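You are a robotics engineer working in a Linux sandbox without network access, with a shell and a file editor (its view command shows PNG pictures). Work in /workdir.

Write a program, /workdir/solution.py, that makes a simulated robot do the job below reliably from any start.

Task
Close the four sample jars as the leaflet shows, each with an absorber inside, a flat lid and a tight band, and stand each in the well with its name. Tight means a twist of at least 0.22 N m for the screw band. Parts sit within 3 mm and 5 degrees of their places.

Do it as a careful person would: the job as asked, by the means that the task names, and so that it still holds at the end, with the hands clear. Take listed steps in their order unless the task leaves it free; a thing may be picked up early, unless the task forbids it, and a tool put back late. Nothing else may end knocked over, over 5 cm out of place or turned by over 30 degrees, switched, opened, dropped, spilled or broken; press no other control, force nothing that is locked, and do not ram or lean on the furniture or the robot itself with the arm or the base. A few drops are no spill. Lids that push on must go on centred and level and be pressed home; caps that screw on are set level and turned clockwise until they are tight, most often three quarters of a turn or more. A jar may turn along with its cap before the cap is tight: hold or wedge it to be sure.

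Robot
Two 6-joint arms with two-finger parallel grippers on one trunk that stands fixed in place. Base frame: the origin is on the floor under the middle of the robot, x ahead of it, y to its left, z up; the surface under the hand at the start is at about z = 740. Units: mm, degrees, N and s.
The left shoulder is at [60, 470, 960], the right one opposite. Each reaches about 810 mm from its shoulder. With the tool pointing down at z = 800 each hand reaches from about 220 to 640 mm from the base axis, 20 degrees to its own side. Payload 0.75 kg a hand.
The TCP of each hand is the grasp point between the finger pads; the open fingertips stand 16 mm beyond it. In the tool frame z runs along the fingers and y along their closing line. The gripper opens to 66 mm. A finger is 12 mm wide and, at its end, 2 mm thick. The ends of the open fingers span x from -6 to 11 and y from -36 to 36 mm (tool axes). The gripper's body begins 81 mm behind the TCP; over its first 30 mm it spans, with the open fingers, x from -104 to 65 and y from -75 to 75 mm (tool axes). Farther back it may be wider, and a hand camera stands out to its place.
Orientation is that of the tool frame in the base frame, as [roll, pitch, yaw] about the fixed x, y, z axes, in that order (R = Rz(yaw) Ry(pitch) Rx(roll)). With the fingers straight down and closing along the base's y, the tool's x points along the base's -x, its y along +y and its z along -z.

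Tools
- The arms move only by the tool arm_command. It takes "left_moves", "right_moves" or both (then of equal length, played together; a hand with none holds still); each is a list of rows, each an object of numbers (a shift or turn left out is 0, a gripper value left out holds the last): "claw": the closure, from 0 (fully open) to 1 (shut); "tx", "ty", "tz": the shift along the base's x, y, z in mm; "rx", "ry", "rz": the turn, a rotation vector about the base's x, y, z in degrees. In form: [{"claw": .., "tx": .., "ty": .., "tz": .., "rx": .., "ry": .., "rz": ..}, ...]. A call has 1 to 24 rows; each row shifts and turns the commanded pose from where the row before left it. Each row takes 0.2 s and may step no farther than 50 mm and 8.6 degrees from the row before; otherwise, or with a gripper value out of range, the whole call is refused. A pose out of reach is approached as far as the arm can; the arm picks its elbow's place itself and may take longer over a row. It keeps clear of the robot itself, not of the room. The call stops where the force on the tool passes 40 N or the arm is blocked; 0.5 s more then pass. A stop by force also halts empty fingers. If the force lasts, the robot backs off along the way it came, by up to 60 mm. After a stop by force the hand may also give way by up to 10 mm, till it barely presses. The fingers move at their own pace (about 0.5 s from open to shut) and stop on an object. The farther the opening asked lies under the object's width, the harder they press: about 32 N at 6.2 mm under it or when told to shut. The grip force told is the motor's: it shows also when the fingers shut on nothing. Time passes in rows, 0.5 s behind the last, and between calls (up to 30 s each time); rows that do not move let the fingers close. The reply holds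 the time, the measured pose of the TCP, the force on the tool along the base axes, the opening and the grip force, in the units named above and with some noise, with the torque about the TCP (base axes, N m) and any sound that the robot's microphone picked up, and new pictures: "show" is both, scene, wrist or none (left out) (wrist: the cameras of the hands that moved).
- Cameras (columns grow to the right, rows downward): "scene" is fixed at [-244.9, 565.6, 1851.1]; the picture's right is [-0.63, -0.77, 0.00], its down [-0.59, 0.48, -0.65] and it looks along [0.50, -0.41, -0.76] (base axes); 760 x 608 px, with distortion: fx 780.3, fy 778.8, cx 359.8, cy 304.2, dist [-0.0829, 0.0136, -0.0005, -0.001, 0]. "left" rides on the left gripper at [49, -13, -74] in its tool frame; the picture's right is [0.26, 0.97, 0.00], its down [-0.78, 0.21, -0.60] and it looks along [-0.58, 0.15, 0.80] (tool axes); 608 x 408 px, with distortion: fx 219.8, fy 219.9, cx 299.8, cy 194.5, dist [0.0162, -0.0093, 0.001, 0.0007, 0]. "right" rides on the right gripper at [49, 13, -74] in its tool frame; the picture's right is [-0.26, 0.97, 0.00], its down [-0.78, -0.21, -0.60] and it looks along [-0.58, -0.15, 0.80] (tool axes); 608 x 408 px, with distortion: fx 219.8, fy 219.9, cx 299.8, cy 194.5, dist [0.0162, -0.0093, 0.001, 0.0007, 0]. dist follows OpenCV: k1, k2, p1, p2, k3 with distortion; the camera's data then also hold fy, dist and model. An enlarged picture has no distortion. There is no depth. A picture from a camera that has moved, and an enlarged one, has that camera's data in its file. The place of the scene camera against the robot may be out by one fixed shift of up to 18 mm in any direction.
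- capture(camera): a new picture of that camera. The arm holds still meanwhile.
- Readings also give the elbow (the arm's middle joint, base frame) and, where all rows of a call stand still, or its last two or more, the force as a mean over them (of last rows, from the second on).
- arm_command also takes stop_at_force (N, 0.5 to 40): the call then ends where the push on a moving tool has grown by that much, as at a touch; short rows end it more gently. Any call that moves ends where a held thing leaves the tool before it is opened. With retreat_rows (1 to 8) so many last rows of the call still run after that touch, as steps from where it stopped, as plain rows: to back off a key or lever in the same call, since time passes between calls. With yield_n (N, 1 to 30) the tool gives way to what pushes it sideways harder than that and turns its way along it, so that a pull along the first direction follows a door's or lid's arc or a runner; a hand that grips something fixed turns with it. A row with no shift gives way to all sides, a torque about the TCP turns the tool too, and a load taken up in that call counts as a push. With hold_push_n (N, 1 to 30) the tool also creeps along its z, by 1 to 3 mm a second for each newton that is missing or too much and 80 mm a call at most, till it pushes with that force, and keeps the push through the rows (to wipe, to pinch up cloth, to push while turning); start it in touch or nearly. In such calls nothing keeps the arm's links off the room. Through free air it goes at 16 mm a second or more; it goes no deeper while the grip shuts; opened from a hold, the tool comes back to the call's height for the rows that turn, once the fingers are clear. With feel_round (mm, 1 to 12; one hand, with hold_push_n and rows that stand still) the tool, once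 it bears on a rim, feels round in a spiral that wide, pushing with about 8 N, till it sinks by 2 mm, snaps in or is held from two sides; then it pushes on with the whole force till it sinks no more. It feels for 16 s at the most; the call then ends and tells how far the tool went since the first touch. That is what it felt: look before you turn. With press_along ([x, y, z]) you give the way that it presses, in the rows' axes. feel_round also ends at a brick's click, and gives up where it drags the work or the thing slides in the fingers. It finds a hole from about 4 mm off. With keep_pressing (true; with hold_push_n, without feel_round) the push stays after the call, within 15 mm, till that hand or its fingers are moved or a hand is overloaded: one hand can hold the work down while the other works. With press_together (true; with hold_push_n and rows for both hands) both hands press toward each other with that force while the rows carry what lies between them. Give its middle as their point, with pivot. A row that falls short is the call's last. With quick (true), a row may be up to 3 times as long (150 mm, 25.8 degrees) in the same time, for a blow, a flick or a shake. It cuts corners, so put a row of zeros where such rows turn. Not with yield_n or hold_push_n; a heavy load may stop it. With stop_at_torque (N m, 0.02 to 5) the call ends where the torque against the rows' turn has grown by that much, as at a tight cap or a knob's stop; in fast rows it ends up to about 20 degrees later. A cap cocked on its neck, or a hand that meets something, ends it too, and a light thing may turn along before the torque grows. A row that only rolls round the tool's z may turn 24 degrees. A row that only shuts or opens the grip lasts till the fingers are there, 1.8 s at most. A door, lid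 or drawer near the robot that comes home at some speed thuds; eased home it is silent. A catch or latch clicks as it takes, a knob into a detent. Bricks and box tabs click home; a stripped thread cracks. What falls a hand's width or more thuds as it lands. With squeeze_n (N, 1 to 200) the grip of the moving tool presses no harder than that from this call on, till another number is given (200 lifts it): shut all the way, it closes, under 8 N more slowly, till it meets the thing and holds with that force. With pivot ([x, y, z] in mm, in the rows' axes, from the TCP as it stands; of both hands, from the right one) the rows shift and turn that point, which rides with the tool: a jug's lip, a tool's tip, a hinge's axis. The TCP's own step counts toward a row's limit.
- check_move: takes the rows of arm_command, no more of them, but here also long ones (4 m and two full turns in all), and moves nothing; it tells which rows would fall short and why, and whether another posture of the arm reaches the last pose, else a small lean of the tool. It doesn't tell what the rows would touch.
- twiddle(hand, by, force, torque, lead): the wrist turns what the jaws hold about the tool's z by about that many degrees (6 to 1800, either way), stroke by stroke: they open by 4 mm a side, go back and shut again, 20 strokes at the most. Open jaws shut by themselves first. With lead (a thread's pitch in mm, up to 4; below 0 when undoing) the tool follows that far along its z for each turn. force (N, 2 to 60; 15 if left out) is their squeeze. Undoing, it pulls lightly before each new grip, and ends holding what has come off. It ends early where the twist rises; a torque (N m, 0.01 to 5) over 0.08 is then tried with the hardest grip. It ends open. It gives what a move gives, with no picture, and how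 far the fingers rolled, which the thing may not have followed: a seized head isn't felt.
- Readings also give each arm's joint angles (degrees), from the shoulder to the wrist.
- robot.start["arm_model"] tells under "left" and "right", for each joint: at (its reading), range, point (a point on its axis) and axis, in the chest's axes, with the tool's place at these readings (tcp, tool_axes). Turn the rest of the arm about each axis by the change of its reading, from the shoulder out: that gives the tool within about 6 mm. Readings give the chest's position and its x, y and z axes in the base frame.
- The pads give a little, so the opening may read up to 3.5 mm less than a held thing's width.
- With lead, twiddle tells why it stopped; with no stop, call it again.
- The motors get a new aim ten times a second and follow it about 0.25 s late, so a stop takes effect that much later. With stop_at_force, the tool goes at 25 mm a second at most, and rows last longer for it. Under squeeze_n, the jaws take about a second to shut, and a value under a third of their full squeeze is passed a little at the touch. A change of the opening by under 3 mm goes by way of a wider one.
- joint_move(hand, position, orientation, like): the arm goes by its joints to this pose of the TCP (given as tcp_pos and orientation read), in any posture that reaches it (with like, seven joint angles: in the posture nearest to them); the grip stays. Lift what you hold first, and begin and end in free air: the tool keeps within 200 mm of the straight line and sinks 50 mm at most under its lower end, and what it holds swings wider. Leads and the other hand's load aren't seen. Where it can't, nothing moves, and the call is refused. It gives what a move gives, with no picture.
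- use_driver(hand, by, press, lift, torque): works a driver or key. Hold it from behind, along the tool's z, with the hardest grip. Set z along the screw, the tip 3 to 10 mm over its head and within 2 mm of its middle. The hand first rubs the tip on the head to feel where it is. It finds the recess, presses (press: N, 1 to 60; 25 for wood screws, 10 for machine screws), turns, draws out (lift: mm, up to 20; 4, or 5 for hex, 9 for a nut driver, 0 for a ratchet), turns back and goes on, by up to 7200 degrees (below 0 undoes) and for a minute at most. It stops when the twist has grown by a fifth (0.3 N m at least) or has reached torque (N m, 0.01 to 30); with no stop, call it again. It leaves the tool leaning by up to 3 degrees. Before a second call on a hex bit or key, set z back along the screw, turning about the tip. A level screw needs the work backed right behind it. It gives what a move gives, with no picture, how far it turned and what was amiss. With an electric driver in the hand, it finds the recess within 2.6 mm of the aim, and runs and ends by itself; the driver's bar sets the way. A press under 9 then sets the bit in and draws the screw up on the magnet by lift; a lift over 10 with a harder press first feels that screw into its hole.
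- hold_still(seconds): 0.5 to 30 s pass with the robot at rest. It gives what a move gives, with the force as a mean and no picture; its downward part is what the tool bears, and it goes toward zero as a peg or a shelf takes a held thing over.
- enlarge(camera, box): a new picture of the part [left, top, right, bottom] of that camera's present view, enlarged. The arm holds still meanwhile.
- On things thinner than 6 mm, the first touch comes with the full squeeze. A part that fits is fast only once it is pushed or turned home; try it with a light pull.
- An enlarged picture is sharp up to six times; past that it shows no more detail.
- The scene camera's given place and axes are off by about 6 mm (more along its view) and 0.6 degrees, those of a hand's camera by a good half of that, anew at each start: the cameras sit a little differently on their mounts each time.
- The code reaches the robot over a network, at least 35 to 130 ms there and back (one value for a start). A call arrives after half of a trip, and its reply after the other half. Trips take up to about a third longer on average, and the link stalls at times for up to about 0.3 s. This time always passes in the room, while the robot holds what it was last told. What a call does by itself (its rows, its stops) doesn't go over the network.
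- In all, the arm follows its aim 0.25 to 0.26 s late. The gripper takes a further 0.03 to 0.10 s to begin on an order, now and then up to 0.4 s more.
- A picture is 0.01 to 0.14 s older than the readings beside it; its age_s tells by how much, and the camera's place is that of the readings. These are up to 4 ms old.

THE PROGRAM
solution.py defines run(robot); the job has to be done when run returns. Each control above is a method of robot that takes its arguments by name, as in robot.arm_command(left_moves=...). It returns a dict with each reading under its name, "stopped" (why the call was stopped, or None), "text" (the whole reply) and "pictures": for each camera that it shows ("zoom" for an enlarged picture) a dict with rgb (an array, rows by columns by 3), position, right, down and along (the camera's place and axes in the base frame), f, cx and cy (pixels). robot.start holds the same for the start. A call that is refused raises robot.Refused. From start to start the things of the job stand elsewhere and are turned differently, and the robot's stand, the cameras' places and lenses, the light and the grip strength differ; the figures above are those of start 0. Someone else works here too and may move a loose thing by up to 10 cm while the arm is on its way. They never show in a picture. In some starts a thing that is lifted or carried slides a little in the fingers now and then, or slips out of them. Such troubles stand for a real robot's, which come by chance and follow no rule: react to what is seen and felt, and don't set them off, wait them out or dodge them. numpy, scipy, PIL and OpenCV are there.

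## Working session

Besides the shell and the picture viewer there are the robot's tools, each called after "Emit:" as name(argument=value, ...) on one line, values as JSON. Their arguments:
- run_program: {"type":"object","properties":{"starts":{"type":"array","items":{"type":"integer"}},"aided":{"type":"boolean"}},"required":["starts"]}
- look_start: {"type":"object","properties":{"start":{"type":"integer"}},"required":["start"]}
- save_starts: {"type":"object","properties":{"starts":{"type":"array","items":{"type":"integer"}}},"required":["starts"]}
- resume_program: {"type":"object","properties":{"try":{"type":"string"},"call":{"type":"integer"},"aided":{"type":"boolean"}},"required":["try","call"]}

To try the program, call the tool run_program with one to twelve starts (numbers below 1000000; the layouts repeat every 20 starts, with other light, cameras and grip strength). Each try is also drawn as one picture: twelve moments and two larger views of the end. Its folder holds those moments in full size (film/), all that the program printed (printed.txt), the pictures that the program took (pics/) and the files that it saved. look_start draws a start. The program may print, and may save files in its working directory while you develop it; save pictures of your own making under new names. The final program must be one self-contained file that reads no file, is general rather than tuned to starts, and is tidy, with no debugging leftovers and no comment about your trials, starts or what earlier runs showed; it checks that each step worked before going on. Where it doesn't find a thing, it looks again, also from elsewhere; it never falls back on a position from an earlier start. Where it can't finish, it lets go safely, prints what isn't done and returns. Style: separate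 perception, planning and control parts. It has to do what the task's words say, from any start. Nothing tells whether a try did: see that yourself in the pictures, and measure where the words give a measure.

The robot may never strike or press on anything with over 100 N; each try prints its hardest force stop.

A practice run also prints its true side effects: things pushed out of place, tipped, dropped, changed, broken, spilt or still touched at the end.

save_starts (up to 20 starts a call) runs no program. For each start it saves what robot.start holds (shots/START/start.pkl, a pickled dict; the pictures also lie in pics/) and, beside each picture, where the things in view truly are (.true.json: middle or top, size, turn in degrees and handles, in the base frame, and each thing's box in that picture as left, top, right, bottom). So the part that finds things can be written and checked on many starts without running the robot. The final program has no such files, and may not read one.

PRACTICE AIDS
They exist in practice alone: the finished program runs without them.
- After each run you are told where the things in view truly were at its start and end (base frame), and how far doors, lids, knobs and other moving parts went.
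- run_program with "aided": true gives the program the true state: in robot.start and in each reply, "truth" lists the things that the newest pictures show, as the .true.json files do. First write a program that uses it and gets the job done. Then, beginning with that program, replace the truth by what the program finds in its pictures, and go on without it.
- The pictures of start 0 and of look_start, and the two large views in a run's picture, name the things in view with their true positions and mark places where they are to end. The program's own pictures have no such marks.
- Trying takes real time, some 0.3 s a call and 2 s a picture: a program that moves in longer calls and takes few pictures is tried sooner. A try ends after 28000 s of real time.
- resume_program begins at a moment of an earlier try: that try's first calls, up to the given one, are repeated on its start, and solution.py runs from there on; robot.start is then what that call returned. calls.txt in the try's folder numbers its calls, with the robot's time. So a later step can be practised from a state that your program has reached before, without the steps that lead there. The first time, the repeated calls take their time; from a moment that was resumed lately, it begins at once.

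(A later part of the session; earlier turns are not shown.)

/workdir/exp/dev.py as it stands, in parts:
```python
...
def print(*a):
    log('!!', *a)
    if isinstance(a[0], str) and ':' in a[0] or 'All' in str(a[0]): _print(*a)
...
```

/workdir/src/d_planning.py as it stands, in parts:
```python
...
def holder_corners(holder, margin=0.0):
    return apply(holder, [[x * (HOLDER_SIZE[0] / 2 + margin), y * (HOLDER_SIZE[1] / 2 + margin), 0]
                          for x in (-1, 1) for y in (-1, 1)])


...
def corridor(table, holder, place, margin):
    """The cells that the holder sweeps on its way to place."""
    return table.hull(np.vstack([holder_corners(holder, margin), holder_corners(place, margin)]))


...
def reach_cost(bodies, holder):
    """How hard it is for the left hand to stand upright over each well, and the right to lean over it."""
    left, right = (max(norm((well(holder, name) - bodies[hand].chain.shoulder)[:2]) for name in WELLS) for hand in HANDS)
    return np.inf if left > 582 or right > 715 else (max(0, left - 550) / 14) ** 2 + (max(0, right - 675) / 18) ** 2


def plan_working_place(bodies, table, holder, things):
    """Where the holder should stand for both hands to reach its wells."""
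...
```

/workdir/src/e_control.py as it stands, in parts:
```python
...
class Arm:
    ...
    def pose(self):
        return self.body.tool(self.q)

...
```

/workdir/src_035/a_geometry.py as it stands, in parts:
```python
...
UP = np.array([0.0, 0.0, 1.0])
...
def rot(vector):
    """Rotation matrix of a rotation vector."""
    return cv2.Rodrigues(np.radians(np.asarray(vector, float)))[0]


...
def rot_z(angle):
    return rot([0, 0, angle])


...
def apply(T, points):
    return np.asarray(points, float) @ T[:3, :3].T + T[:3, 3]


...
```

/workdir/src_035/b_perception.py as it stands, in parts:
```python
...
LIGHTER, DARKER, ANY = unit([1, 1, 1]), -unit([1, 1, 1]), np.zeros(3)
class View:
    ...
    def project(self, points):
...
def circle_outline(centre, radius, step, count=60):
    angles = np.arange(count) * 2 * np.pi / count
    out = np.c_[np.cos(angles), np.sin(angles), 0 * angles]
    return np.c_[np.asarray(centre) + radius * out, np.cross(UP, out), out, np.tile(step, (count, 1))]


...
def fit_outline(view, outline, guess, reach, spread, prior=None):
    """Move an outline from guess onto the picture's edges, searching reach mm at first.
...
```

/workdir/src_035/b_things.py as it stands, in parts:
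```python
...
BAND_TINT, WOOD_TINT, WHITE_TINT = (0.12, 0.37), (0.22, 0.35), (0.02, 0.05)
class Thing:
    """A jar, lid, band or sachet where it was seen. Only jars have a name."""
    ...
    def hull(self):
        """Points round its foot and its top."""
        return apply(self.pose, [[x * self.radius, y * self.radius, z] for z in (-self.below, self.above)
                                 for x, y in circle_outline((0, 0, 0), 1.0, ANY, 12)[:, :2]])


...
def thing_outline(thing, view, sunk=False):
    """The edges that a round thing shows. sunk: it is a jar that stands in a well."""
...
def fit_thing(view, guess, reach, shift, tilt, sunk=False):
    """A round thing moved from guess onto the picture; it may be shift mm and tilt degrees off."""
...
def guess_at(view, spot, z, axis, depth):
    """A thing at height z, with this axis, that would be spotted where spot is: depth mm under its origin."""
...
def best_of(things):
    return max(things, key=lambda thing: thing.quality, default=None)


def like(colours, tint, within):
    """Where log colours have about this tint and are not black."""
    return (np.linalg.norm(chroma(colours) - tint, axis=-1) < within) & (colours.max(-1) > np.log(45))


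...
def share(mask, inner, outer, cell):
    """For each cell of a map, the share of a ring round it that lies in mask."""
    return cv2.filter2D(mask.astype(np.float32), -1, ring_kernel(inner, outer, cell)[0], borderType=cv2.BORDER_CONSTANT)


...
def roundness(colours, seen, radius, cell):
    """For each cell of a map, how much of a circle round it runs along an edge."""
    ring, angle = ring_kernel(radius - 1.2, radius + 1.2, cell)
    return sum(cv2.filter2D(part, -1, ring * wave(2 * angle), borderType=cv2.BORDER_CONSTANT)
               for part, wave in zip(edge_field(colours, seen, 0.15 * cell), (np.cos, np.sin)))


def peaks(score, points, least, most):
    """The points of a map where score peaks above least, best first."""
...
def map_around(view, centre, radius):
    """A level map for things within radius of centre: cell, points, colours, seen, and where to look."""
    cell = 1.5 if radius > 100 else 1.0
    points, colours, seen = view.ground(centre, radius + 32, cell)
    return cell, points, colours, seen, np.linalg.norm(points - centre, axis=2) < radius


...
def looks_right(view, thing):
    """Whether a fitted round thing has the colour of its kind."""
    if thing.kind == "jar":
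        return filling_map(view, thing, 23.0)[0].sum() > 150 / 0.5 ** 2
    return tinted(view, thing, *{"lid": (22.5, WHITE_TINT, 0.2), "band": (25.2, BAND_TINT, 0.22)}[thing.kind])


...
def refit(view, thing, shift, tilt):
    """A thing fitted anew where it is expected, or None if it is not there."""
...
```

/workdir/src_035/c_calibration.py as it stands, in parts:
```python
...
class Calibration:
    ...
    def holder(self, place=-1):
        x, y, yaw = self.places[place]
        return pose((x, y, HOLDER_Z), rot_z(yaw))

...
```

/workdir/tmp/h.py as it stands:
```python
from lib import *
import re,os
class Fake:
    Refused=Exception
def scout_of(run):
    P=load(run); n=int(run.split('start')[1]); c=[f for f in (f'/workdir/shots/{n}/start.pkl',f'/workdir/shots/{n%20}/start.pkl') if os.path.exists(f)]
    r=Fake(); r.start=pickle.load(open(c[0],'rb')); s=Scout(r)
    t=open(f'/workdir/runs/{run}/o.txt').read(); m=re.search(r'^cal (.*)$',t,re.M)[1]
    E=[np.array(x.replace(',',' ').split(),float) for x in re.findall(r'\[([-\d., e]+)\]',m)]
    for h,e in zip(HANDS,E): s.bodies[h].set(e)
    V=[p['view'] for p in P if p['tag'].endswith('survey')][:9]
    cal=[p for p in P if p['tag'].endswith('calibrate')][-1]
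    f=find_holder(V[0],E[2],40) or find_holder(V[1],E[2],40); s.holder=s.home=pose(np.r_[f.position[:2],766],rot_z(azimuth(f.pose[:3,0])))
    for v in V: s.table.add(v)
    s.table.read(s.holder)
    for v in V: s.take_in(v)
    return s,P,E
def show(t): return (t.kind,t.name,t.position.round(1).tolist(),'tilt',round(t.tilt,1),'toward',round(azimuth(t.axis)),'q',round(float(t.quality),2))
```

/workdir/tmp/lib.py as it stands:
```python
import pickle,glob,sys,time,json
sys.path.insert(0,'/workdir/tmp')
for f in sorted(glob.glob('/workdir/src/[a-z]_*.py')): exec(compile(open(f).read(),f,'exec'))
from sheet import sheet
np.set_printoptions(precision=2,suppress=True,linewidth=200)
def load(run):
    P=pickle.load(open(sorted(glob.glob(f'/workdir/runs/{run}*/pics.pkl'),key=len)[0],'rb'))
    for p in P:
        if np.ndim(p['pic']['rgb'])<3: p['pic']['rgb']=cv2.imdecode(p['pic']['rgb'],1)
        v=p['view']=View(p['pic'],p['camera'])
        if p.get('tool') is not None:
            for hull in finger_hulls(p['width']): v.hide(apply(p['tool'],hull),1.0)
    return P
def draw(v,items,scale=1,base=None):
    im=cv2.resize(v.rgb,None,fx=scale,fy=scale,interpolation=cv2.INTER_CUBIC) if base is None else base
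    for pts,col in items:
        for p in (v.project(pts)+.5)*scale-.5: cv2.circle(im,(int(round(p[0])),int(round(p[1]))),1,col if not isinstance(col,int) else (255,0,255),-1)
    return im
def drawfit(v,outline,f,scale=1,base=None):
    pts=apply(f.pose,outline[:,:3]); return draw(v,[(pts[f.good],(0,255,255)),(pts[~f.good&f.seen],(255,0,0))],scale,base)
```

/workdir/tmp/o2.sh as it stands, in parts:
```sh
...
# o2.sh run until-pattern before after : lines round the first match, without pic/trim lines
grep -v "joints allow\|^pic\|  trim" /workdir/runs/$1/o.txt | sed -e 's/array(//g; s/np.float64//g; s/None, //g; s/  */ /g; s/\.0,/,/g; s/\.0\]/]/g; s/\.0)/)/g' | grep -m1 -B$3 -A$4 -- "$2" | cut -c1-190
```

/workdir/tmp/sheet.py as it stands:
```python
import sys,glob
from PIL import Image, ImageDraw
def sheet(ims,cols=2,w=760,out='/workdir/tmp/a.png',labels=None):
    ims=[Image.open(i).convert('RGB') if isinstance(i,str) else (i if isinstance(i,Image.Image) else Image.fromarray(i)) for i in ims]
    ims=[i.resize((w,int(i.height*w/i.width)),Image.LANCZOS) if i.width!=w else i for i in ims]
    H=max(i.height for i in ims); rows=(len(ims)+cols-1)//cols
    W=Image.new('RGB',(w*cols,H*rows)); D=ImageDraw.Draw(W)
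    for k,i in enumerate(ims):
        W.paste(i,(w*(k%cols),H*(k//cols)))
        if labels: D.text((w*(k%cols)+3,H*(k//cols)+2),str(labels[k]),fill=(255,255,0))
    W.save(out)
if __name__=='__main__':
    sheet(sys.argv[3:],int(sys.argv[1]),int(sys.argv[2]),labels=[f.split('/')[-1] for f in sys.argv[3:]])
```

View /workdir/tmp/a.png

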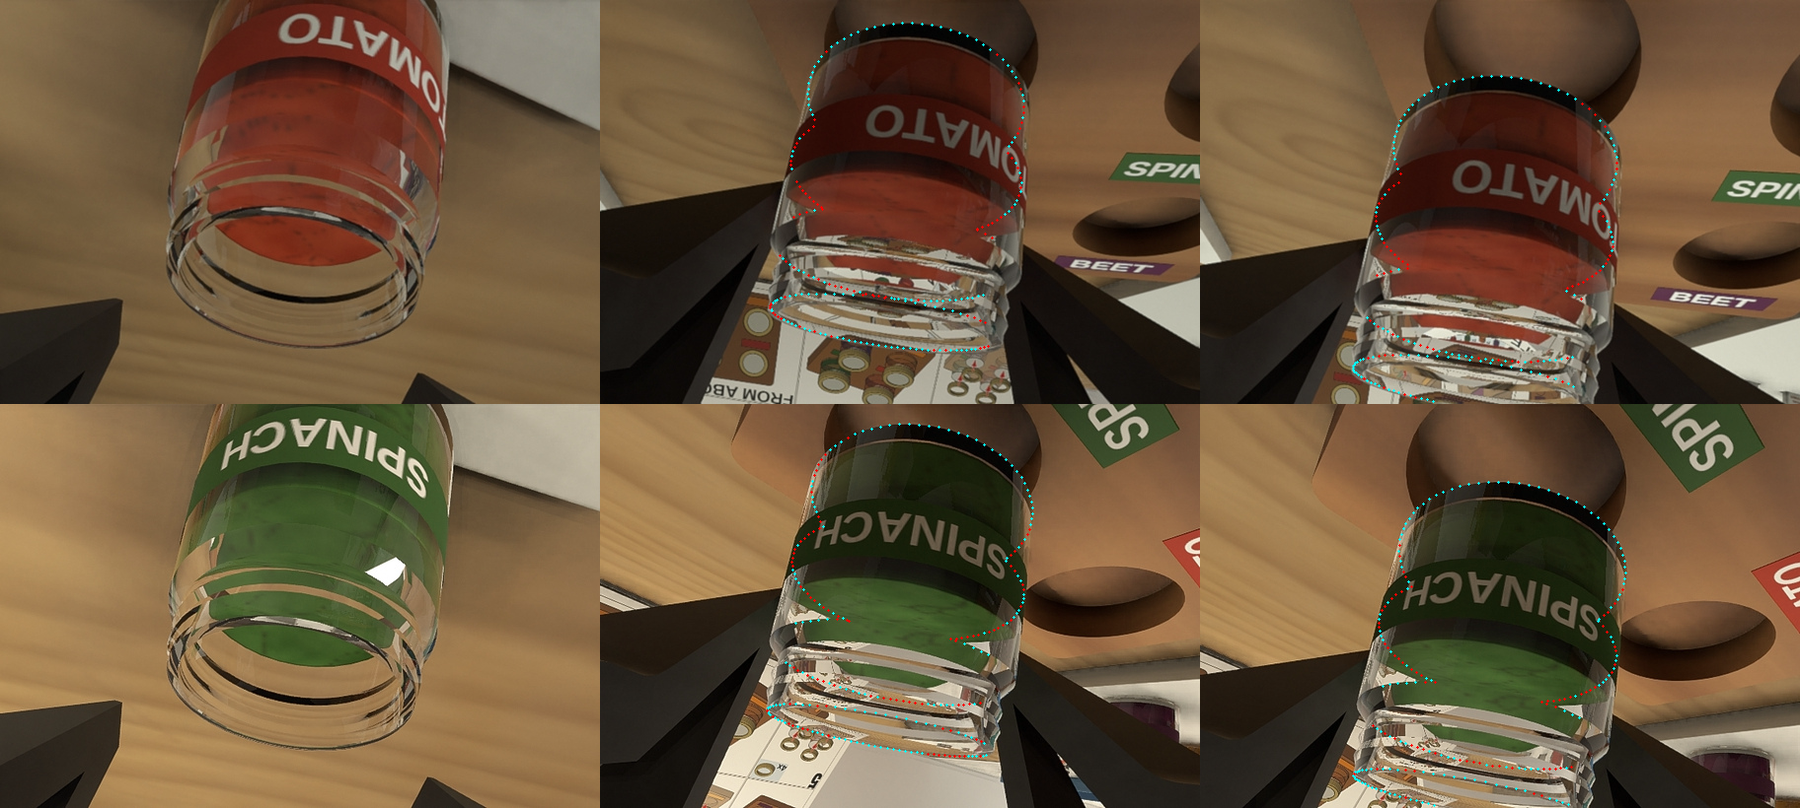

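```bash
cd /workdir; cl() { grep -v "^Traceback\|^  File\|^    try\|~~~~\|_pickle\|^$" | sed 's/np.float64//g; s/array//g; s/  */ /g' | cut -c1-190; }; echo 118; cat runs/039_start118/o.txt | cl | grep -m1 -B16 -A3 "beet jar is not ready for its lid" ; echo; cat runs/039_start118/o.txt | cl | awk '/===== add_band/{p=1} p' | head -75; echo 114;  cat runs/039_start114/o.txt | cl | grep -m1 -B16 -A2 "not ready for its band"; echo; grep -h "grip 0.0" runs/039_start11[48]/o.txt | awk '$4<54 && $4>45 {printf "%s/%s ", $4, $9}'
```

```text
118
 seated ('lid', None, ([419.5, 39.4, 810.4]), 'tilt', 7.2, 'q', 0.96) TRUE ([419.0, 40.0, 809.0], -120.0, 6)
pic 148 t=1063 call=649 square_lid/cover/lay_on/pick
 refit ('lid', None, ([419.6, 38.6, 811. ]), 'tilt', 7.0, 'q', 0.93) moved [ 0. -0.8 0.6] TRUE ([419.0, 40.0, 809.0], -120.0, 6)
 trim [ 0.08 -0.2 0.31] F [ 8.2 -8.1 1.9]
 grip 0.0 -> 50.9 at [418.82 37.74 823.72] lean 11 F [ 8. -8.1 1.2] q [ 46. 51. 55. 12. 75. -89.]
pic 149 t=1077 call=657 square_lid/cover/lay_on/examine/look_in
pic 150 t=1077 call=658 square_lid/cover/lay_on/examine/glance
 holder None TRUE ([372.0, 71.0, 753.0], 8.0, 0)
pic 151 t=1080 call=660 square_lid/cover/lay_on/examine/look_at_holder
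 holder (([371.5, 71. , 766.9]), 8.4, 155, (0.8)) TRUE ([372.0, 71.0, 753.0], 8.0, 0)
pic 152 t=1082 call=662 square_lid/cover/lay_on/examine/look_in
pic 153 t=1082 call=663 square_lid/cover/lay_on/examine/glance
 holder (([371. , 70.6, 766.6]), 8.3, 98, (0.77)) TRUE ([372.0, 71.0, 753.0], 8.0, 0)
pic 154 t=1087 call=665 square_lid/cover/lay_on/examine/look_in
pic 155 t=1087 call=666 square_lid/cover/lay_on/examine/glance
 holder None TRUE ([372.0, 71.0, 753.0], 8.0, 0)
!! Setback: the beet jar is not ready for its lid.
pic 156 t=1095 call=670 recover/put_aside/bring_over/check_hold
 refit None moved None TRUE ([458.0, 241.0, 814.0], -19.0, 6)
 refit ('lid', None, ([455.4, 240.2, 810.8]), 'tilt', 31.3, 'q', 0.64) moved [-3.1 1.9 2.7] TRUE ([458.0, 241.0, 814.0], -19.0, 6)

===== add_band ['spinach'] call 900 real 984 cpu 86
pic 211 t=1460 call=902 add_band/cover/topmost/examine/look_in
pic 212 t=1460 call=903 add_band/cover/topmost/examine/glance
 holder (([371.5, 70.6, 767.4]), 8.1, 81, (0.93)) TRUE ([372.0, 71.0, 753.0], 8.0, 0)
 seated ('lid', None, ([409.8, 129.9, 809.8]), 'tilt', 0.3, 'q', 0.97) TRUE ([409.0, 130.0, 807.0], -129.0, 0)
pic 213 t=1465 call=905 add_band/cover/choose/inspect
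 refit ('band', None, ([ 342.7, -159.4, 768.3]), 'tilt', 17.9, 'q', 0.63) moved [0.6 0.5 1. ] TRUE ([345.0, -157.0, 762.0], 34.0, 0)
 near ('band', None, ([ 342.7, -159.4, 768.3]), 'tilt', 17.9, 'q', 0.63) TRUE ([345.0, -157.0, 762.0], 34.0, 0)
 grip 66.0 -> 65.7 at [ 343.85 -158.3 796.57] lean 14 F [ 2.2 2.4 -0.4] q [48. 36. 90. 0. 67. 5.]
pic 214 t=1471 call=909 add_band/cover/lay_on/pick
 refit ('band', None, ([ 342.8, -158.7, 766.7]), 'tilt', 17.4, 'q', 0.66) moved [ 0. 0.6 -1.6] TRUE ([345.0, -157.0, 762.0], 34.0, 0)
 trim [-0.52 -0.17 0.12] F [5. 5.6 0.2]
 grip 0.0 -> 57.2 at [ 347.65 -153.73 773.66] lean 13 F [ 0.2 -0.8 0.1] q [48. 40. 88. -0. 65. 5.]
pic 215 t=1488 call=919 add_band/cover/lay_on/examine/look_in
pic 216 t=1488 call=920 add_band/cover/lay_on/examine/glance
 holder None TRUE ([372.0, 71.0, 753.0], 8.0, 0)
 seated ('lid', None, ([409.7, 130.1, 809.9]), 'tilt', 0.2, 'q', 0.95) TRUE ([409.0, 130.0, 807.0], -129.0, 0)
pic 217 t=1497 call=924 add_band/cover/lay_on/bring_over/check_hold
 refit ('band', None, ([408.7, 127.5, 843.3]), 'tilt', 15.0, 'q', 0.96) moved [-1.4 -2.6 0.8] TRUE ([409.0, 130.0, 837.0], -116.0, 17)
 held ('band', None, ([408.7, 127.5, 843.3]), 'tilt', 15.0, 'q', 0.96) in tool [ 3.16 -0.6 6.28] w 57.2
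pic 218 t=1500 call=926 add_band/cover/lay_on/bring_over/check_hold
 refit ('band', None, ([391.6, 97.7, 842.3]), 'tilt', 2.8, 'q', 0.9) moved [ 0.1 -0.1 0.8] TRUE ([392.0, 99.0, 835.0], -116.0, 2)
 held ('band', None, ([391.6, 97.7, 842.3]), 'tilt', 2.8, 'q', 0.9) in tool [ 3.32 -0.51 5.53] w 57.2
pic 219 t=1500 call=927 add_band/cover/lay_on
 hoverlid ('lid', None, ([409.3, 129.6, 809.3]), 'tilt', 0.2, 'q', 0.99) moved [-0.41 -0.48 -0.68]
 INJECT [-1.91 -0.59 0. ]
 trim [-1.92 -3.14 -7.66] F [12.3 22.3 -1.2]
 trim [ 0.02 -0.15 -4.63] F [ 3.5 4.9 -3.2]
 RELEASE right band [405.81, 126.32, 821.91] tilt 13.2 TRUE ([406.0, 128.0, 817.0], -117.0, 17) ([409.0, 131.0, 807.0], -115.0, 0) [-3.0, -3.0, 10.0]
 grip 66.0 -> 66.2 at [403.93 123.08 825.85] lean 26 F [13.8 22.1 -2.1] q [ 59. 66. 29. 3. 58. 166.]
pic 220 t=1581 call=957 add_band/cover/topmost/examine/look_in
pic 221 t=1581 call=958 add_band/cover/topmost/examine/glance
 holder None TRUE ([372.0, 71.0, 753.0], 8.0, 0)
 seated ('band', None, ([409.8, 129.1, 816.8]), 'tilt', 0.3, 'q', 0.96) TRUE ([409.0, 130.0, 809.0], -120.0, 0)
===== add_band ['tomato'] call 958 real 1080 cpu 90
pic 222 t=1583 call=960 add_band/cover/topmost/examine/look_in
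pic 223 t=1583 call=961 add_band/cover/topmost/examine/glance
 holder (([372. , 70.6, 766.6]), 8.0, 183, (0.94)) TRUE ([372.0, 71.0, 753.0], 8.0, 0)
 seated ('lid', None, ([320.5, 115.1, 810. ]), 'tilt', 0.1, 'q', 0.96) TRUE ([320.0, 115.0, 807.0], -25.0, 0)
pic 224 t=1587 call=963 add_band/cover/choose/inspect
 refit None moved None TRUE ([299.0, -268.0, 762.0], 153.0, 0)
 near None TRUE ([299.0, -268.0, 762.0], 153.0, 0)
pic 225 t=1591 call=965 add_band/cover/choose/inspect
 near ('band', None, ([ 402.7, -268.5, 768.5]), 'tilt', 0.1, 'q', 0.96) TRUE ([299.0, -268.0, 762.0], 153.0, 0)
pic 226 t=1596 call=968 add_band/cover/lay_on/pick
 refit ('band', None, ([ 402.4, -268.5, 769.2]), 'tilt', 0.2, 'q', 0.95) moved [-0.3 -0. 0.7] TRUE ([299.0, -268.0, 762.0], 153.0, 0)
 trim [-0.16 -0.02 -0.47] F [ 5.8 0.7 -0.5]
 grip 0.0 -> 3.8 at [ 402.79 -269.17 777.23] lean 21 F [-1.1 1.3 -0.7] q [ 20. 28. 113. 33. 40. -110.]
!! Setback: the fingers missed the band.
 grip 66.0 -> 65.7 at [ 403.07 -269.59 776.91] lean 21 F [ 3. 0.9 -1.9] q [ 20. 28. 113. 32. 40. -109.]
pic 227 t=1615 call=979 add_band/cover/topmost/examine/look_in
pic 228 t=1615 call=980 add_band/cover/topmost/examine/glance
 holder (([372.2, 70.5, 766.5]), 8.0, 203, (0.94)) TRUE ([372.0, 71.0, 753.0], 8.0, 0)
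 seated ('lid', None, ([320.7, 115.1, 809.9]), 'tilt', 0.1, 'q', 0.98) TRUE ([320.0, 115.0, 807.0], -25.0, 0)
pic 229 t=1619 call=982 add_band/cover/choose/inspect
 refit None moved None TRUE ([299.0, -268.0, 762.0], 153.0, 0)
 near None TRUE ([299.0, -268.0, 762.0], 153.0, 0)
pic 230 t=1623 call=984 add_band/cover/choose/inspect
 near None TRUE ([299.0, -268.0, 762.0], 153.0, 0)
pic 231 t=1625 call=986 add_band/cover/choose/inspect
 refit ('band', None, ([ 297.6, -267.7, 765.5]), 'tilt', 4.6, 'q', 0.88) moved [ 0.1 -0.1 1.9] TRUE ([299.0, -268.0, 762.0], 153.0, 0)
 refit None moved None TRUE ([289.0, -382.0, 762.0], 171.0, 0)
 refit None moved None TRUE ([299.0, -268.0, 762.0], 153.0, 0)
 refit None moved None TRUE ([299.0, -268.0, 762.0], 153.0, 0)
pic 232 t=1630 call=988 add_band/cover/choose/inspect
 near ('band', None, ([ 298. , -268. , 768.3]), 'tilt', 0.1, 'q', 0.96) TRUE ([299.0, -268.0, 762.0], 153.0, 0)
pic 233 t=1637 call=991 add_band/cover/lay_on/pick
 refit ('band', None, ([ 297.6, -268.1, 769. ]), 'tilt', 0.2, 'q', 0.99) moved [-0.4 -0.1 0.7] TRUE ([299.0, -268.0, 762.0], 153.0, 0)
 trim [0.86 0.4 0.71] F [ 0.6 1.3 -3.7]
 grip 0.0 -> 57.3 at [ 297.9 -269.14 778.41] lean 22 F [-3. 0.1 0.4] q [ 27. 20. 130. 37. 38. -124.]
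pic 234 t=1657 call=1003 add_band/cover/lay_on/examine/look_in
pic 235 t=1657 call=1004 add_band/cover/lay_on/examine/glance
 holder (([372.2, 70.5, 766.2]), 8.0, 127, (0.91)) TRUE ([372.0, 71.0, 753.0], 8.0, 0)
 seated ('lid', None, ([320.6, 115. , 809.7]), 'tilt', 0.1, 'q', 0.93) TRUE ([320.0, 115.0, 807.0], -25.0, 0)
pic 236 t=1661 call=1007 add_band/cover/lay_on/bring_over/check_hold
114
 hoverlid ('lid', None, ([437.3, 30.2, 808.9]), 'tilt', 0.1, 'q', 0.93) moved [-0.24 0.26 -0.05]
 INJECT [ 1.75 -4.15 0. ]
 trim [-0. -0.18 1.41] F [6. 8.1 2.3]
 RELEASE right band [439.11, 25.78, 827.26] tilt 0.2 TRUE ([451.0, 126.0, 813.0], -17.0, 9) ([442.0, 32.0, 807.0], -110.0, 0) [9.0, 94.0, 6.0]
 grip 66.0 -> 65.9 at [439.38 26.3 832.88] lean 13 F [11.7 15.4 0. ] q [53. 56. 43. 2. 64. -6.]
pic 194 t=1444 call=903 add_band/cover/topmost/examine/look_in
pic 195 t=1444 call=904 add_band/cover/topmost/examine/glance
 holder (([390.5, 82. , 767.1]), -96.3, 210, (0.77)) TRUE ([395.0, 85.0, 753.0], -96.0, 0)
pic 196 t=1449 call=906 add_band/cover/topmost/examine/look_at_holder
 holder (([390.7, 82.4, 767. ]), -96.3, 289, (0.82)) TRUE ([395.0, 85.0, 753.0], -96.0, 0)
pic 197 t=1451 call=908 add_band/cover/topmost/examine/look_in
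pic 198 t=1451 call=909 add_band/cover/topmost/examine/glance
 holder (([390.2, 82. , 766.9]), -96.3, 192, (0.71)) TRUE ([395.0, 85.0, 753.0], -96.0, 0)
pic 199 t=1457 call=911 add_band/cover/topmost/examine/look_in
pic 200 t=1457 call=912 add_band/cover/topmost/examine/glance
 holder (([390.3, 82.1, 766.8]), -96.3, 167, (0.8)) TRUE ([395.0, 85.0, 753.0], -96.0, 0)
!! Setback: the spinach jar is not ready for its band.
 grip 66.0 -> 65.9 at [429.41 21.41 898.73] lean 15 F [ 0.6 -0.1 -4.6] q [55. 49. 45. -5. 68. 21.]
pic 201 t=1466 call=916 add_band/cover/topmost/examine/look_in

50.9/779.55] 50.8/779.42] 51.1/778.94] 50.8/778.05] 51.4/lean 52.6/lean 50.8/lean 51.6/lean 51.2/lean 51.1/lean 50.9/lean 51.5/lean 51.4/lean 51.5/lean 51.3/lean 51.0/lean 51.0/lean 50.6/780.97] 51.1/781.11] 51.3/782.3 50.7/781.04] 53.3/lean 51.3/lean 52.9/lean 51.0/lean 52.5/lean 53.5/lean 50.9/lean 51.5/lean 51.4/lean 51.1/lean 51.2/lean 51.5/lean 51.0/lean 52.2/lean 50.9/lean 53.1/lean 51.0/lean 51.0/lean 51.6/lean 51.8/lean 
```

```bash
cd /workdir/tmp; cat > t42.py <<'EOF'
from lib import *
ims=[]
for run,idx in (('039_start118',(213,214,217,218,224,225,226,232)),('039_start114',(194,197,199,196))):
    P=load(run)
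    for i in idx:
        im=P[i]['view'].rgb.copy(); cv2.putText(im,str(i),(10,30),0,1,(255,0,0),2); ims.append(im)
sheet(ims,4,480)
EOF
python t42.py
```

```text
(no output)
```

View /workdir/tmp/a.png

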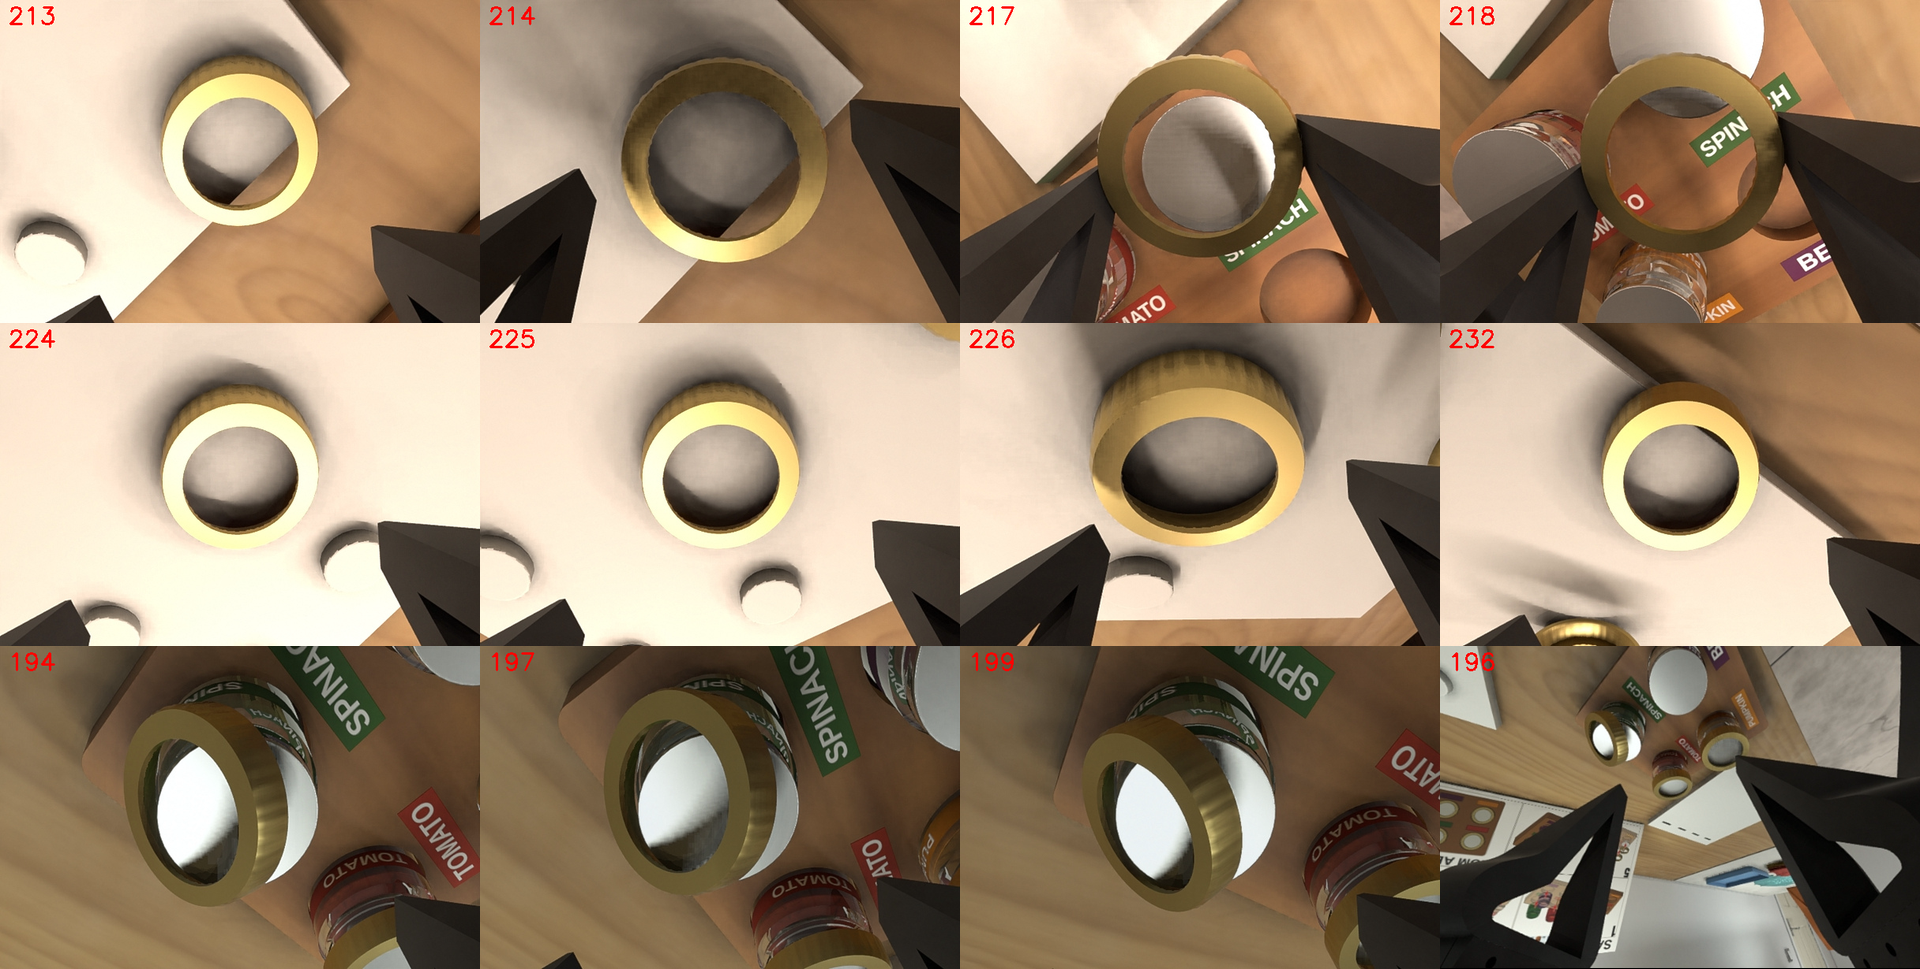

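```bash
cd /workdir/tmp; sed -n 1,138p ../src/b_perception.py | sed -n '14,138p'; sed -n '966,976p' ../runs/039_start118/calls.txt | cut -c1-250; cat > t43.py <<'EOF'
from lib import *
P=load('039_start118'); ims=[]
for i in (229,230,231):
    im=P[i]['view'].rgb.copy(); cv2.putText(im,str(i),(10,30),0,1,(255,0,0),2); ims.append(im)
for i,p in ((213,(345,-157)),(224,(402.5,-268.5)),(214,(343,-158))):
    v=P[i]['view']; c=np.array([*p,761.]); cell,points,colours,seen,near=map_around(v,c,30)
    r=(roundness(colours,seen,21.6,cell)+roundness(colours,seen,28.75,cell))*near/2; s=share(like(colours,BAND_TINT,0.2),23,27,cell)
    print(i,r.max(),(r*s).max(),peaks(r,points,.1,1),peaks(r*s,points,.1,1))
    t=fit_thing(v,guess_at(v,Thing('band',pose(peaks(r,points,.1,1)[0])),768.7,UP,0),3.0,(8,8,2),0.3); print(t.position,t.quality,looks_right(v,t))
    px=v.project(apply(t.pose,circle_outline((0,0,0),25.2,ANY,12)[:,:3])).astype(int); print([v.rgb[y,x].tolist() for x,y in px])
    o=thing_outline(t,v); ims.append(drawfit(v,o,fit_outline(v,o,t.pose,1.0,[1,1,1,.3,.3,.01],t.pose)))
sheet(ims,3,600)
EOF
python t43.py
```

```text
LIGHTER, DARKER, ANY = unit([1, 1, 1]), -unit([1, 1, 1]), np.zeros(3)


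class View:
    """A picture and its camera. Points to project are given in the base frame."""

    def __init__(self, picture, camera=None):
        self.rgb = np.asarray(picture["rgb"])
        self.size = np.array(self.rgb.shape[1::-1])
        self.focal = np.array([picture["f"], picture.get("fy", picture["f"])])
        self.centre = np.array([picture["cx"], picture["cy"]])
        self.dist = np.array(picture.get("dist", np.zeros(5)), float)
        self.camera = stated_camera(picture) if camera is None else camera
        self.log = np.log(cv2.GaussianBlur(self.rgb.astype(np.float32), (0, 0), 0.7) + 10)
        self.free = np.ones(self.rgb.shape[:2], np.uint8)

    def local(self, points):
        return apply(inv(self.camera), points)

    def project(self, points):
        p = self.local(points)
        depth = np.maximum(p[..., 2], 1e-3)
        x, y = p[..., 0] / depth, p[..., 1] / depth
        if self.dist.any():
            k1, k2, p1, p2, k3 = self.dist
            r2 = np.minimum(x * x + y * y, 3.2)
            gain = 1 + r2 * (k1 + r2 * (k2 + r2 * k3))
            x, y = (x * gain + 2 * p1 * x * y + p2 * (r2 + 2 * x * x),
                    y * gain + 2 * p2 * x * y + p1 * (r2 + 2 * y * y))
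        return np.clip(np.stack([x, y], -1) * self.focal + self.centre, -1e4, 1e4)

    def scale(self, point):
        """Pixels per mm at a point."""
        return self.focal[0] / max(self.local(point)[2], 10.0)

    def sample(self, image, pixels):
        pixels = pixels.astype(np.float32)
        return cv2.remap(image, pixels[..., 0], pixels[..., 1], cv2.INTER_LINEAR, borderMode=cv2.BORDER_REPLICATE)

    def shows(self, pixels):
        """Which pixels lie in the picture and clear of the fingers."""
        inside = ((pixels > 2) & (pixels < self.size - 3)).all(-1)
        at = np.clip(np.rint(pixels).astype(int), 0, self.size - 1)
        return inside & (self.free[at[..., 1], at[..., 0]] > 0)

    def hide(self, points, margin=0.0):
        """Mark the convex hull of these points, and margin mm around it, as hidden."""
        hull = cv2.convexHull(np.rint(self.project(points)).astype(np.int32))
        cv2.fillConvexPoly(self.free, hull, 0)
        if margin:
            cv2.polylines(self.free, [hull], True, 0, int(2 * margin * self.scale(np.mean(points, 0))) + 1)

    def ground(self, centre, half, cell):
        """The level plane through centre as a map: its points, their log colours, and which are seen."""
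        steps = np.arange(-int(half / cell), int(half / cell) + 1) * cell
        points = np.stack(np.broadcast_arrays(centre[0] + steps[None], centre[1] + steps[:, None], centre[2]), -1)
        pixels = self.project(points)
        blur = np.clip(0.4 * cell * self.focal[0] / norm(centre - self.camera[:3, 3]), 0.3, 4.0)
        colours = self.sample(cv2.GaussianBlur(self.log, (0, 0), blur), pixels)
        return points, colours, self.shows(pixels) & (self.local(points)[..., 2] > 10)


def stated_camera(picture):
    return pose(picture["position"], orthonormal(np.transpose([picture[k] for k in ("right", "down", "along")])))


def chroma(colours):
    """Red against green and green against blue, from log colours."""
    return np.stack([colours[..., 0] - colours[..., 1], colours[..., 1] - colours[..., 2]], -1)


# An outline is an array with a row for each of its points: the point, the direction of the
# edge there, the direction out of the shape, and the colour step expected on the way out.

def line_outline(a, b, out, step, gap=3.0):
    a, b = np.asarray(a, float), np.asarray(b, float)
    return np.array([np.r_[a + f * (b - a), unit(b - a), out, step]
                     for f in np.linspace(0, 1, max(2, int(norm(b - a) / gap)))])


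def circle_outline(centre, radius, step, count=60):
    angles = np.arange(count) * 2 * np.pi / count
    out = np.c_[np.cos(angles), np.sin(angles), 0 * angles]
    return np.c_[np.asarray(centre) + radius * out, np.cross(UP, out), out, np.tile(step, (count, 1))]


def box_outline(centre, size, step, gap=3.0, corner=1.5):
    sides = []
    for out in np.array([[1.0, 0, 0], [-1, 0, 0], [0, 1, 0], [0, -1, 0]]):
        along = np.cross(UP, out)
        middle = np.asarray(centre) + out * (np.abs(out[:2]) @ size[:2]) / 2
        half = along * (np.abs(along[:2]) @ size[:2] / 2 - corner)
        sides.append(line_outline(middle - half, middle + half, out, step, gap))
    return np.vstack(sides)


def holder_outline():
    parts = [box_outline((0, 0, 0), HOLDER_SIZE, ANY, gap=5.0, corner=10.0)]
    for name, (x, y) in WELLS.items():
        parts.append(circle_outline((x, y, 0), WELL_RADIUS, LIGHTER))
        parts.append(box_outline((x, y - LABEL_BELOW, 0), LABEL_SIZE, -unit(LABEL_STEP[name])))
    return np.vstack(parts)


def finger_outline(width):
    """The edges of both fingertips that the hand's camera sees against the room, in the tool frame."""
    parts = []
    for side in (-1, 1):
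        def at(x, y, z):
            return np.array([x, side * (width / 2 + y), z])
        parts += [line_outline(at(0.0, 0, TIP_Z), at(7.7, 0, TIP_Z), UP, LIGHTER, 0.5),
                  line_outline(at(-2.4, 0.4, 14.5), at(-9.2, 2.2, -5), (-1, 0, 0), LIGHTER, 1.0),
                  line_outline(at(8.7, 2.7, 14.5), at(12.7, 10.8, -5), (1, side, 0), LIGHTER, 1.0)]
    return np.vstack(parts)


def finger_hulls(width):
    """Corner points round each finger, in the tool frame."""
    blade = [[-2, 0, 16.5], [9.5, 0, 16.5], [8.5, 2.1, 16.5], [-20, 0, -40], [22, 0, -40], [21, 26, -40], [-20, 26, -40]]
    root = [[x, y, z] for x in (-20, 23) for y in (0, 45) for z in (-38, -60)]
    return [(np.add(corners, [0, width / 2, 0])) * [1, side, 1] for side in (-1, 1) for corners in (blade, root)]


HOLDER_OUTLINE = holder_outline()

966 1594.0 s arm_command
967 1596.0 s arm_command
968 1596.0 s enlarge
969 1598.3 s arm_command
970 1599.0 s arm_command
971 1600.6 s arm_command
972 1601.8 s arm_command
973 1603.0 s arm_command
974 1605.4 s arm_command
975 1606.5 s arm_command
976 1608.9 s arm_command
213 0.7687948 0.52266175 [array([ 348., -155.,  761.])] [array([ 342., -161.,  761.])]
[ 344.96 -157.5   768.77] 0.9547511312217195 True
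[[254, 255, 223], [255, 254, 220], [254, 255, 205], [254, 254, 176], [255, 246, 149], [254, 224, 135], [254, 218, 130], [255, 232, 140], [254, 254, 164], [255, 255, 201], [254, 255, 229], [254, 254, 230]]
224 0.780604 0.373473 [array([ 406.5, -267.5,  761. ])] [array([ 399.5, -272.5,  761. ])]
[ 403.12 -268.92  768.72] 0.8738738738738738 False
[[255, 255, 191], [255, 255, 196], [254, 255, 213], [254, 255, 229], [255, 255, 231], [254, 254, 214], [255, 255, 209], [254, 255, 216], [255, 255, 231], [255, 255, 227], [254, 255, 213], [255, 255, 195]]
214 0.7204849 0.5796215 [array([ 336., -162.,  761.])] [array([ 348., -155.,  761.])]
[ 335.51 -162.34  769.62] 0.3055555555555556 False
[[44, 38, 33], [26, 20, 15], [113, 86, 59], [156, 125, 72], [114, 91, 53], [127, 115, 103], [119, 106, 92], [111, 99, 87], [96, 86, 76], [84, 75, 66], [79, 61, 32], [169, 138, 87]]
```

View /workdir/tmp/a.png

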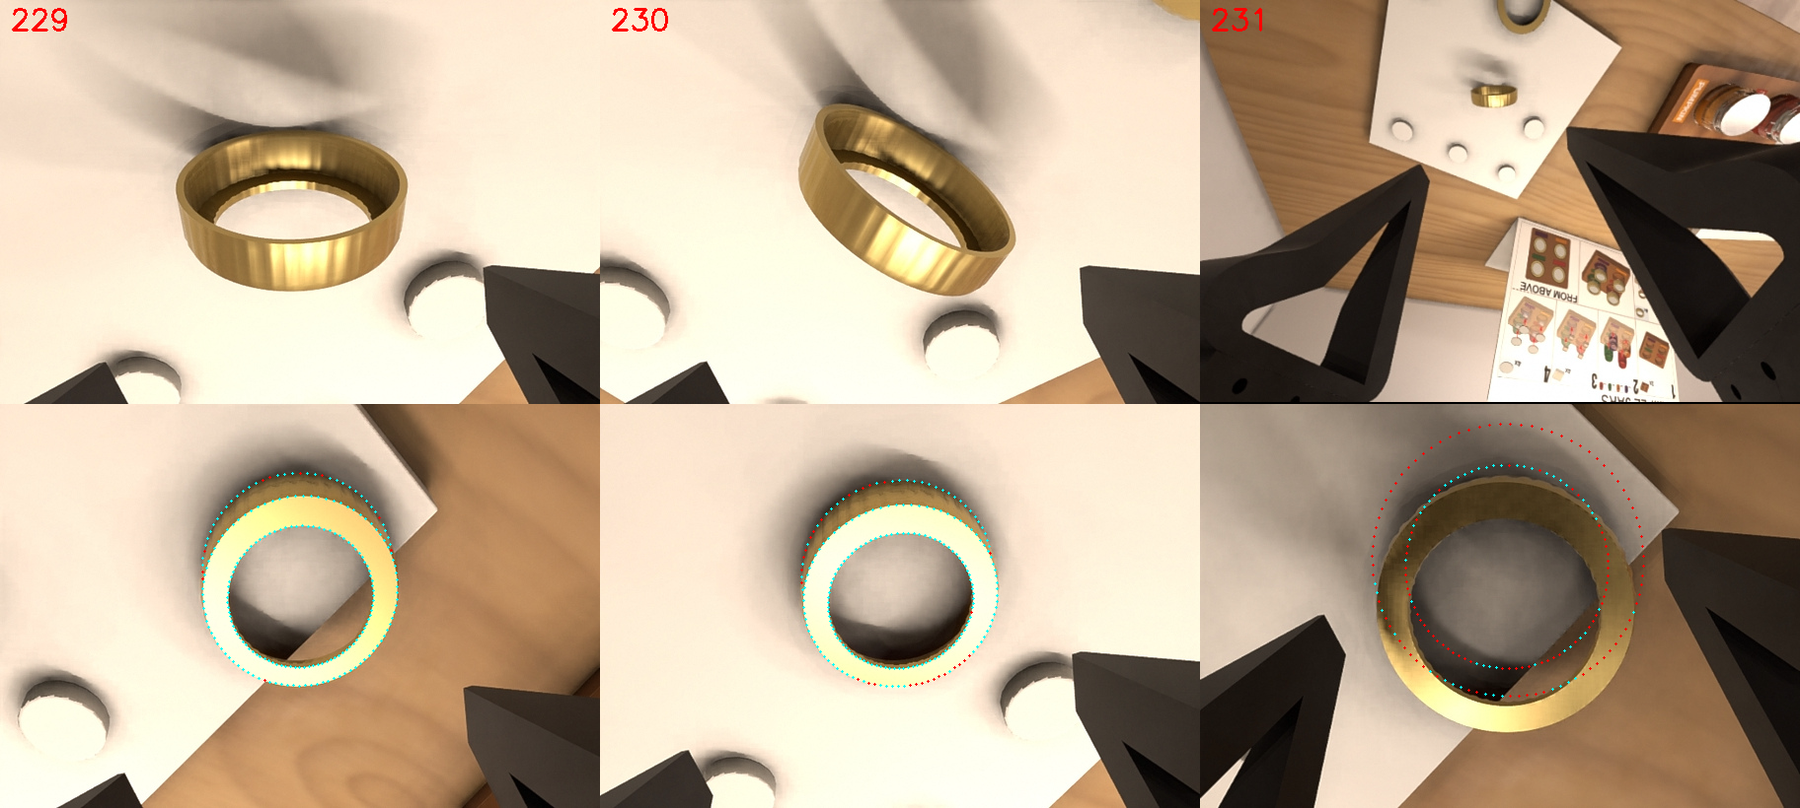

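```bash
cd /workdir/tmp; cat > t44.py <<'EOF'
from h import *
ims=[]
for run in ('039_start111','039_start114'):
    s,P,E=scout_of(run)
    idx=[i for i,p in enumerate(P) if p['tag']=='fetch_holder/look_at_holder']; print(run,idx)
    place=plan_working_place(s.bodies,s.table,s.holder,s.loose); print(s.holder[:3,3],place[:3,3],reach_cost(s.bodies,place),(corridor(s.table,s.holder,place,7.0)&s.table.boards).sum())
    for i in (idx[0],idx[-1]): ims.append(P[i]['view'].rgb)
    m=np.dstack([s.table.boards*255,s.table.hull(holder_corners(s.holder))*255,s.table.hull(holder_corners(place))*255]).astype(np.uint8)[:330,150:620][::-1,::-1]; ims.append(cv2.resize(m,(608,408)))
P=load('039_start114')
for i in (194,197,199):
    v=P[i]['view']; c=np.array([437.5,30,816]); best=[]
    for aside,up,tilt in ((-10,0,29),(-14,-2,42),(-17,-4,45),(-20,-6,50)):
        G=[pose(c+rot_z(t)@[aside,0,up],rot(rot_z(t)@[0,-tilt,0])) for t in range(0,360,30)]
        b=best_of(fit_thing(v,Thing('band',T),2.5,(3,3,3),.35+tilt/6) for T in G); b=refit(v,b,3,5) or b; print(i,aside,show(b),(b.position-c).round(1)); best.append(b)
    b=best_of(best); ims.append(draw(v,[(apply(b.pose,thing_outline(b,v)[:,:3]),(0,255,255))]))
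sheet(ims,3,600)
EOF
python t44.py | sed 's/np.float64//g'; grep -A1 "grip 0.0 -> \(29\|30\|28\)" ../runs/039_start114/o.txt | cut -c1-150; grep -B1 "not yet in reach" ../runs/039_start114/o.txt
```

```text
039_start111 [24, 26, 28, 29, 31, 33]
[416.33  30.75 766.  ] [400.  70. 766.] 5.968203518960179 8593
039_start114 [24, 27, 33, 38, 40, 41, 43, 45]
[492.7   77.58 766.  ] [390.  80. 766.] 7.472350490113862 3157
194 -10 ('band', None, [433.6, 21.6, 811.3], 'tilt', 30.1, 'toward', -122, 'q', 0.41) [-3.9 -8.4 -4.7]
194 -14 ('band', None, [437.0, 15.9, 817.5], 'tilt', 46.6, 'toward', -84, 'q', 0.43) [ -0.5 -14.1   1.5]
194 -17 ('band', None, [445.3, 13.5, 813.5], 'tilt', 44.4, 'toward', -66, 'q', 0.95) [  7.8 -16.5  -2.5]
194 -20 ('band', None, [445.3, 13.5, 813.5], 'tilt', 44.4, 'toward', -66, 'q', 0.94) [  7.8 -16.5  -2.5]
197 -10 ('band', None, [429.6, 25.5, 815.7], 'tilt', 27.5, 'toward', -140, 'q', 0.41) [-7.9 -4.5 -0.3]
197 -14 ('band', None, [444.8, 13.6, 813.2], 'tilt', 44.5, 'toward', -66, 'q', 0.93) [  7.3 -16.4  -2.8]
197 -17 ('band', None, [444.8, 13.6, 813.2], 'tilt', 44.5, 'toward', -66, 'q', 0.92) [  7.3 -16.4  -2.8]
197 -20 ('band', None, [444.8, 13.6, 813.2], 'tilt', 44.5, 'toward', -66, 'q', 0.93) [  7.3 -16.4  -2.8]
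199 -10 ('band', None, [432.7, 21.8, 813.9], 'tilt', 28.5, 'toward', -113, 'q', 0.37) [-4.8 -8.2 -2.1]
199 -14 ('band', None, [437.4, 16.5, 816.6], 'tilt', 47.0, 'toward', -90, 'q', 0.42) [ -0.1 -13.5   0.6]
199 -17 ('band', None, [445.4, 13.1, 813.4], 'tilt', 44.3, 'toward', -66, 'q', 0.94) [  7.9 -16.9  -2.6]
199 -20 ('band', None, [427.2, 12.3, 810.3], 'tilt', 51.4, 'toward', -120, 'q', 0.36) [-10.3 -17.7  -5.7]
  holder (array([394.4,  79.8, 765.8]), -97.2, 446, np.float64(0.98)) TRUE ([398.0, 83.0, 753.0], -97.0, 0)
!! Setback: the holder is not yet in reach.
```

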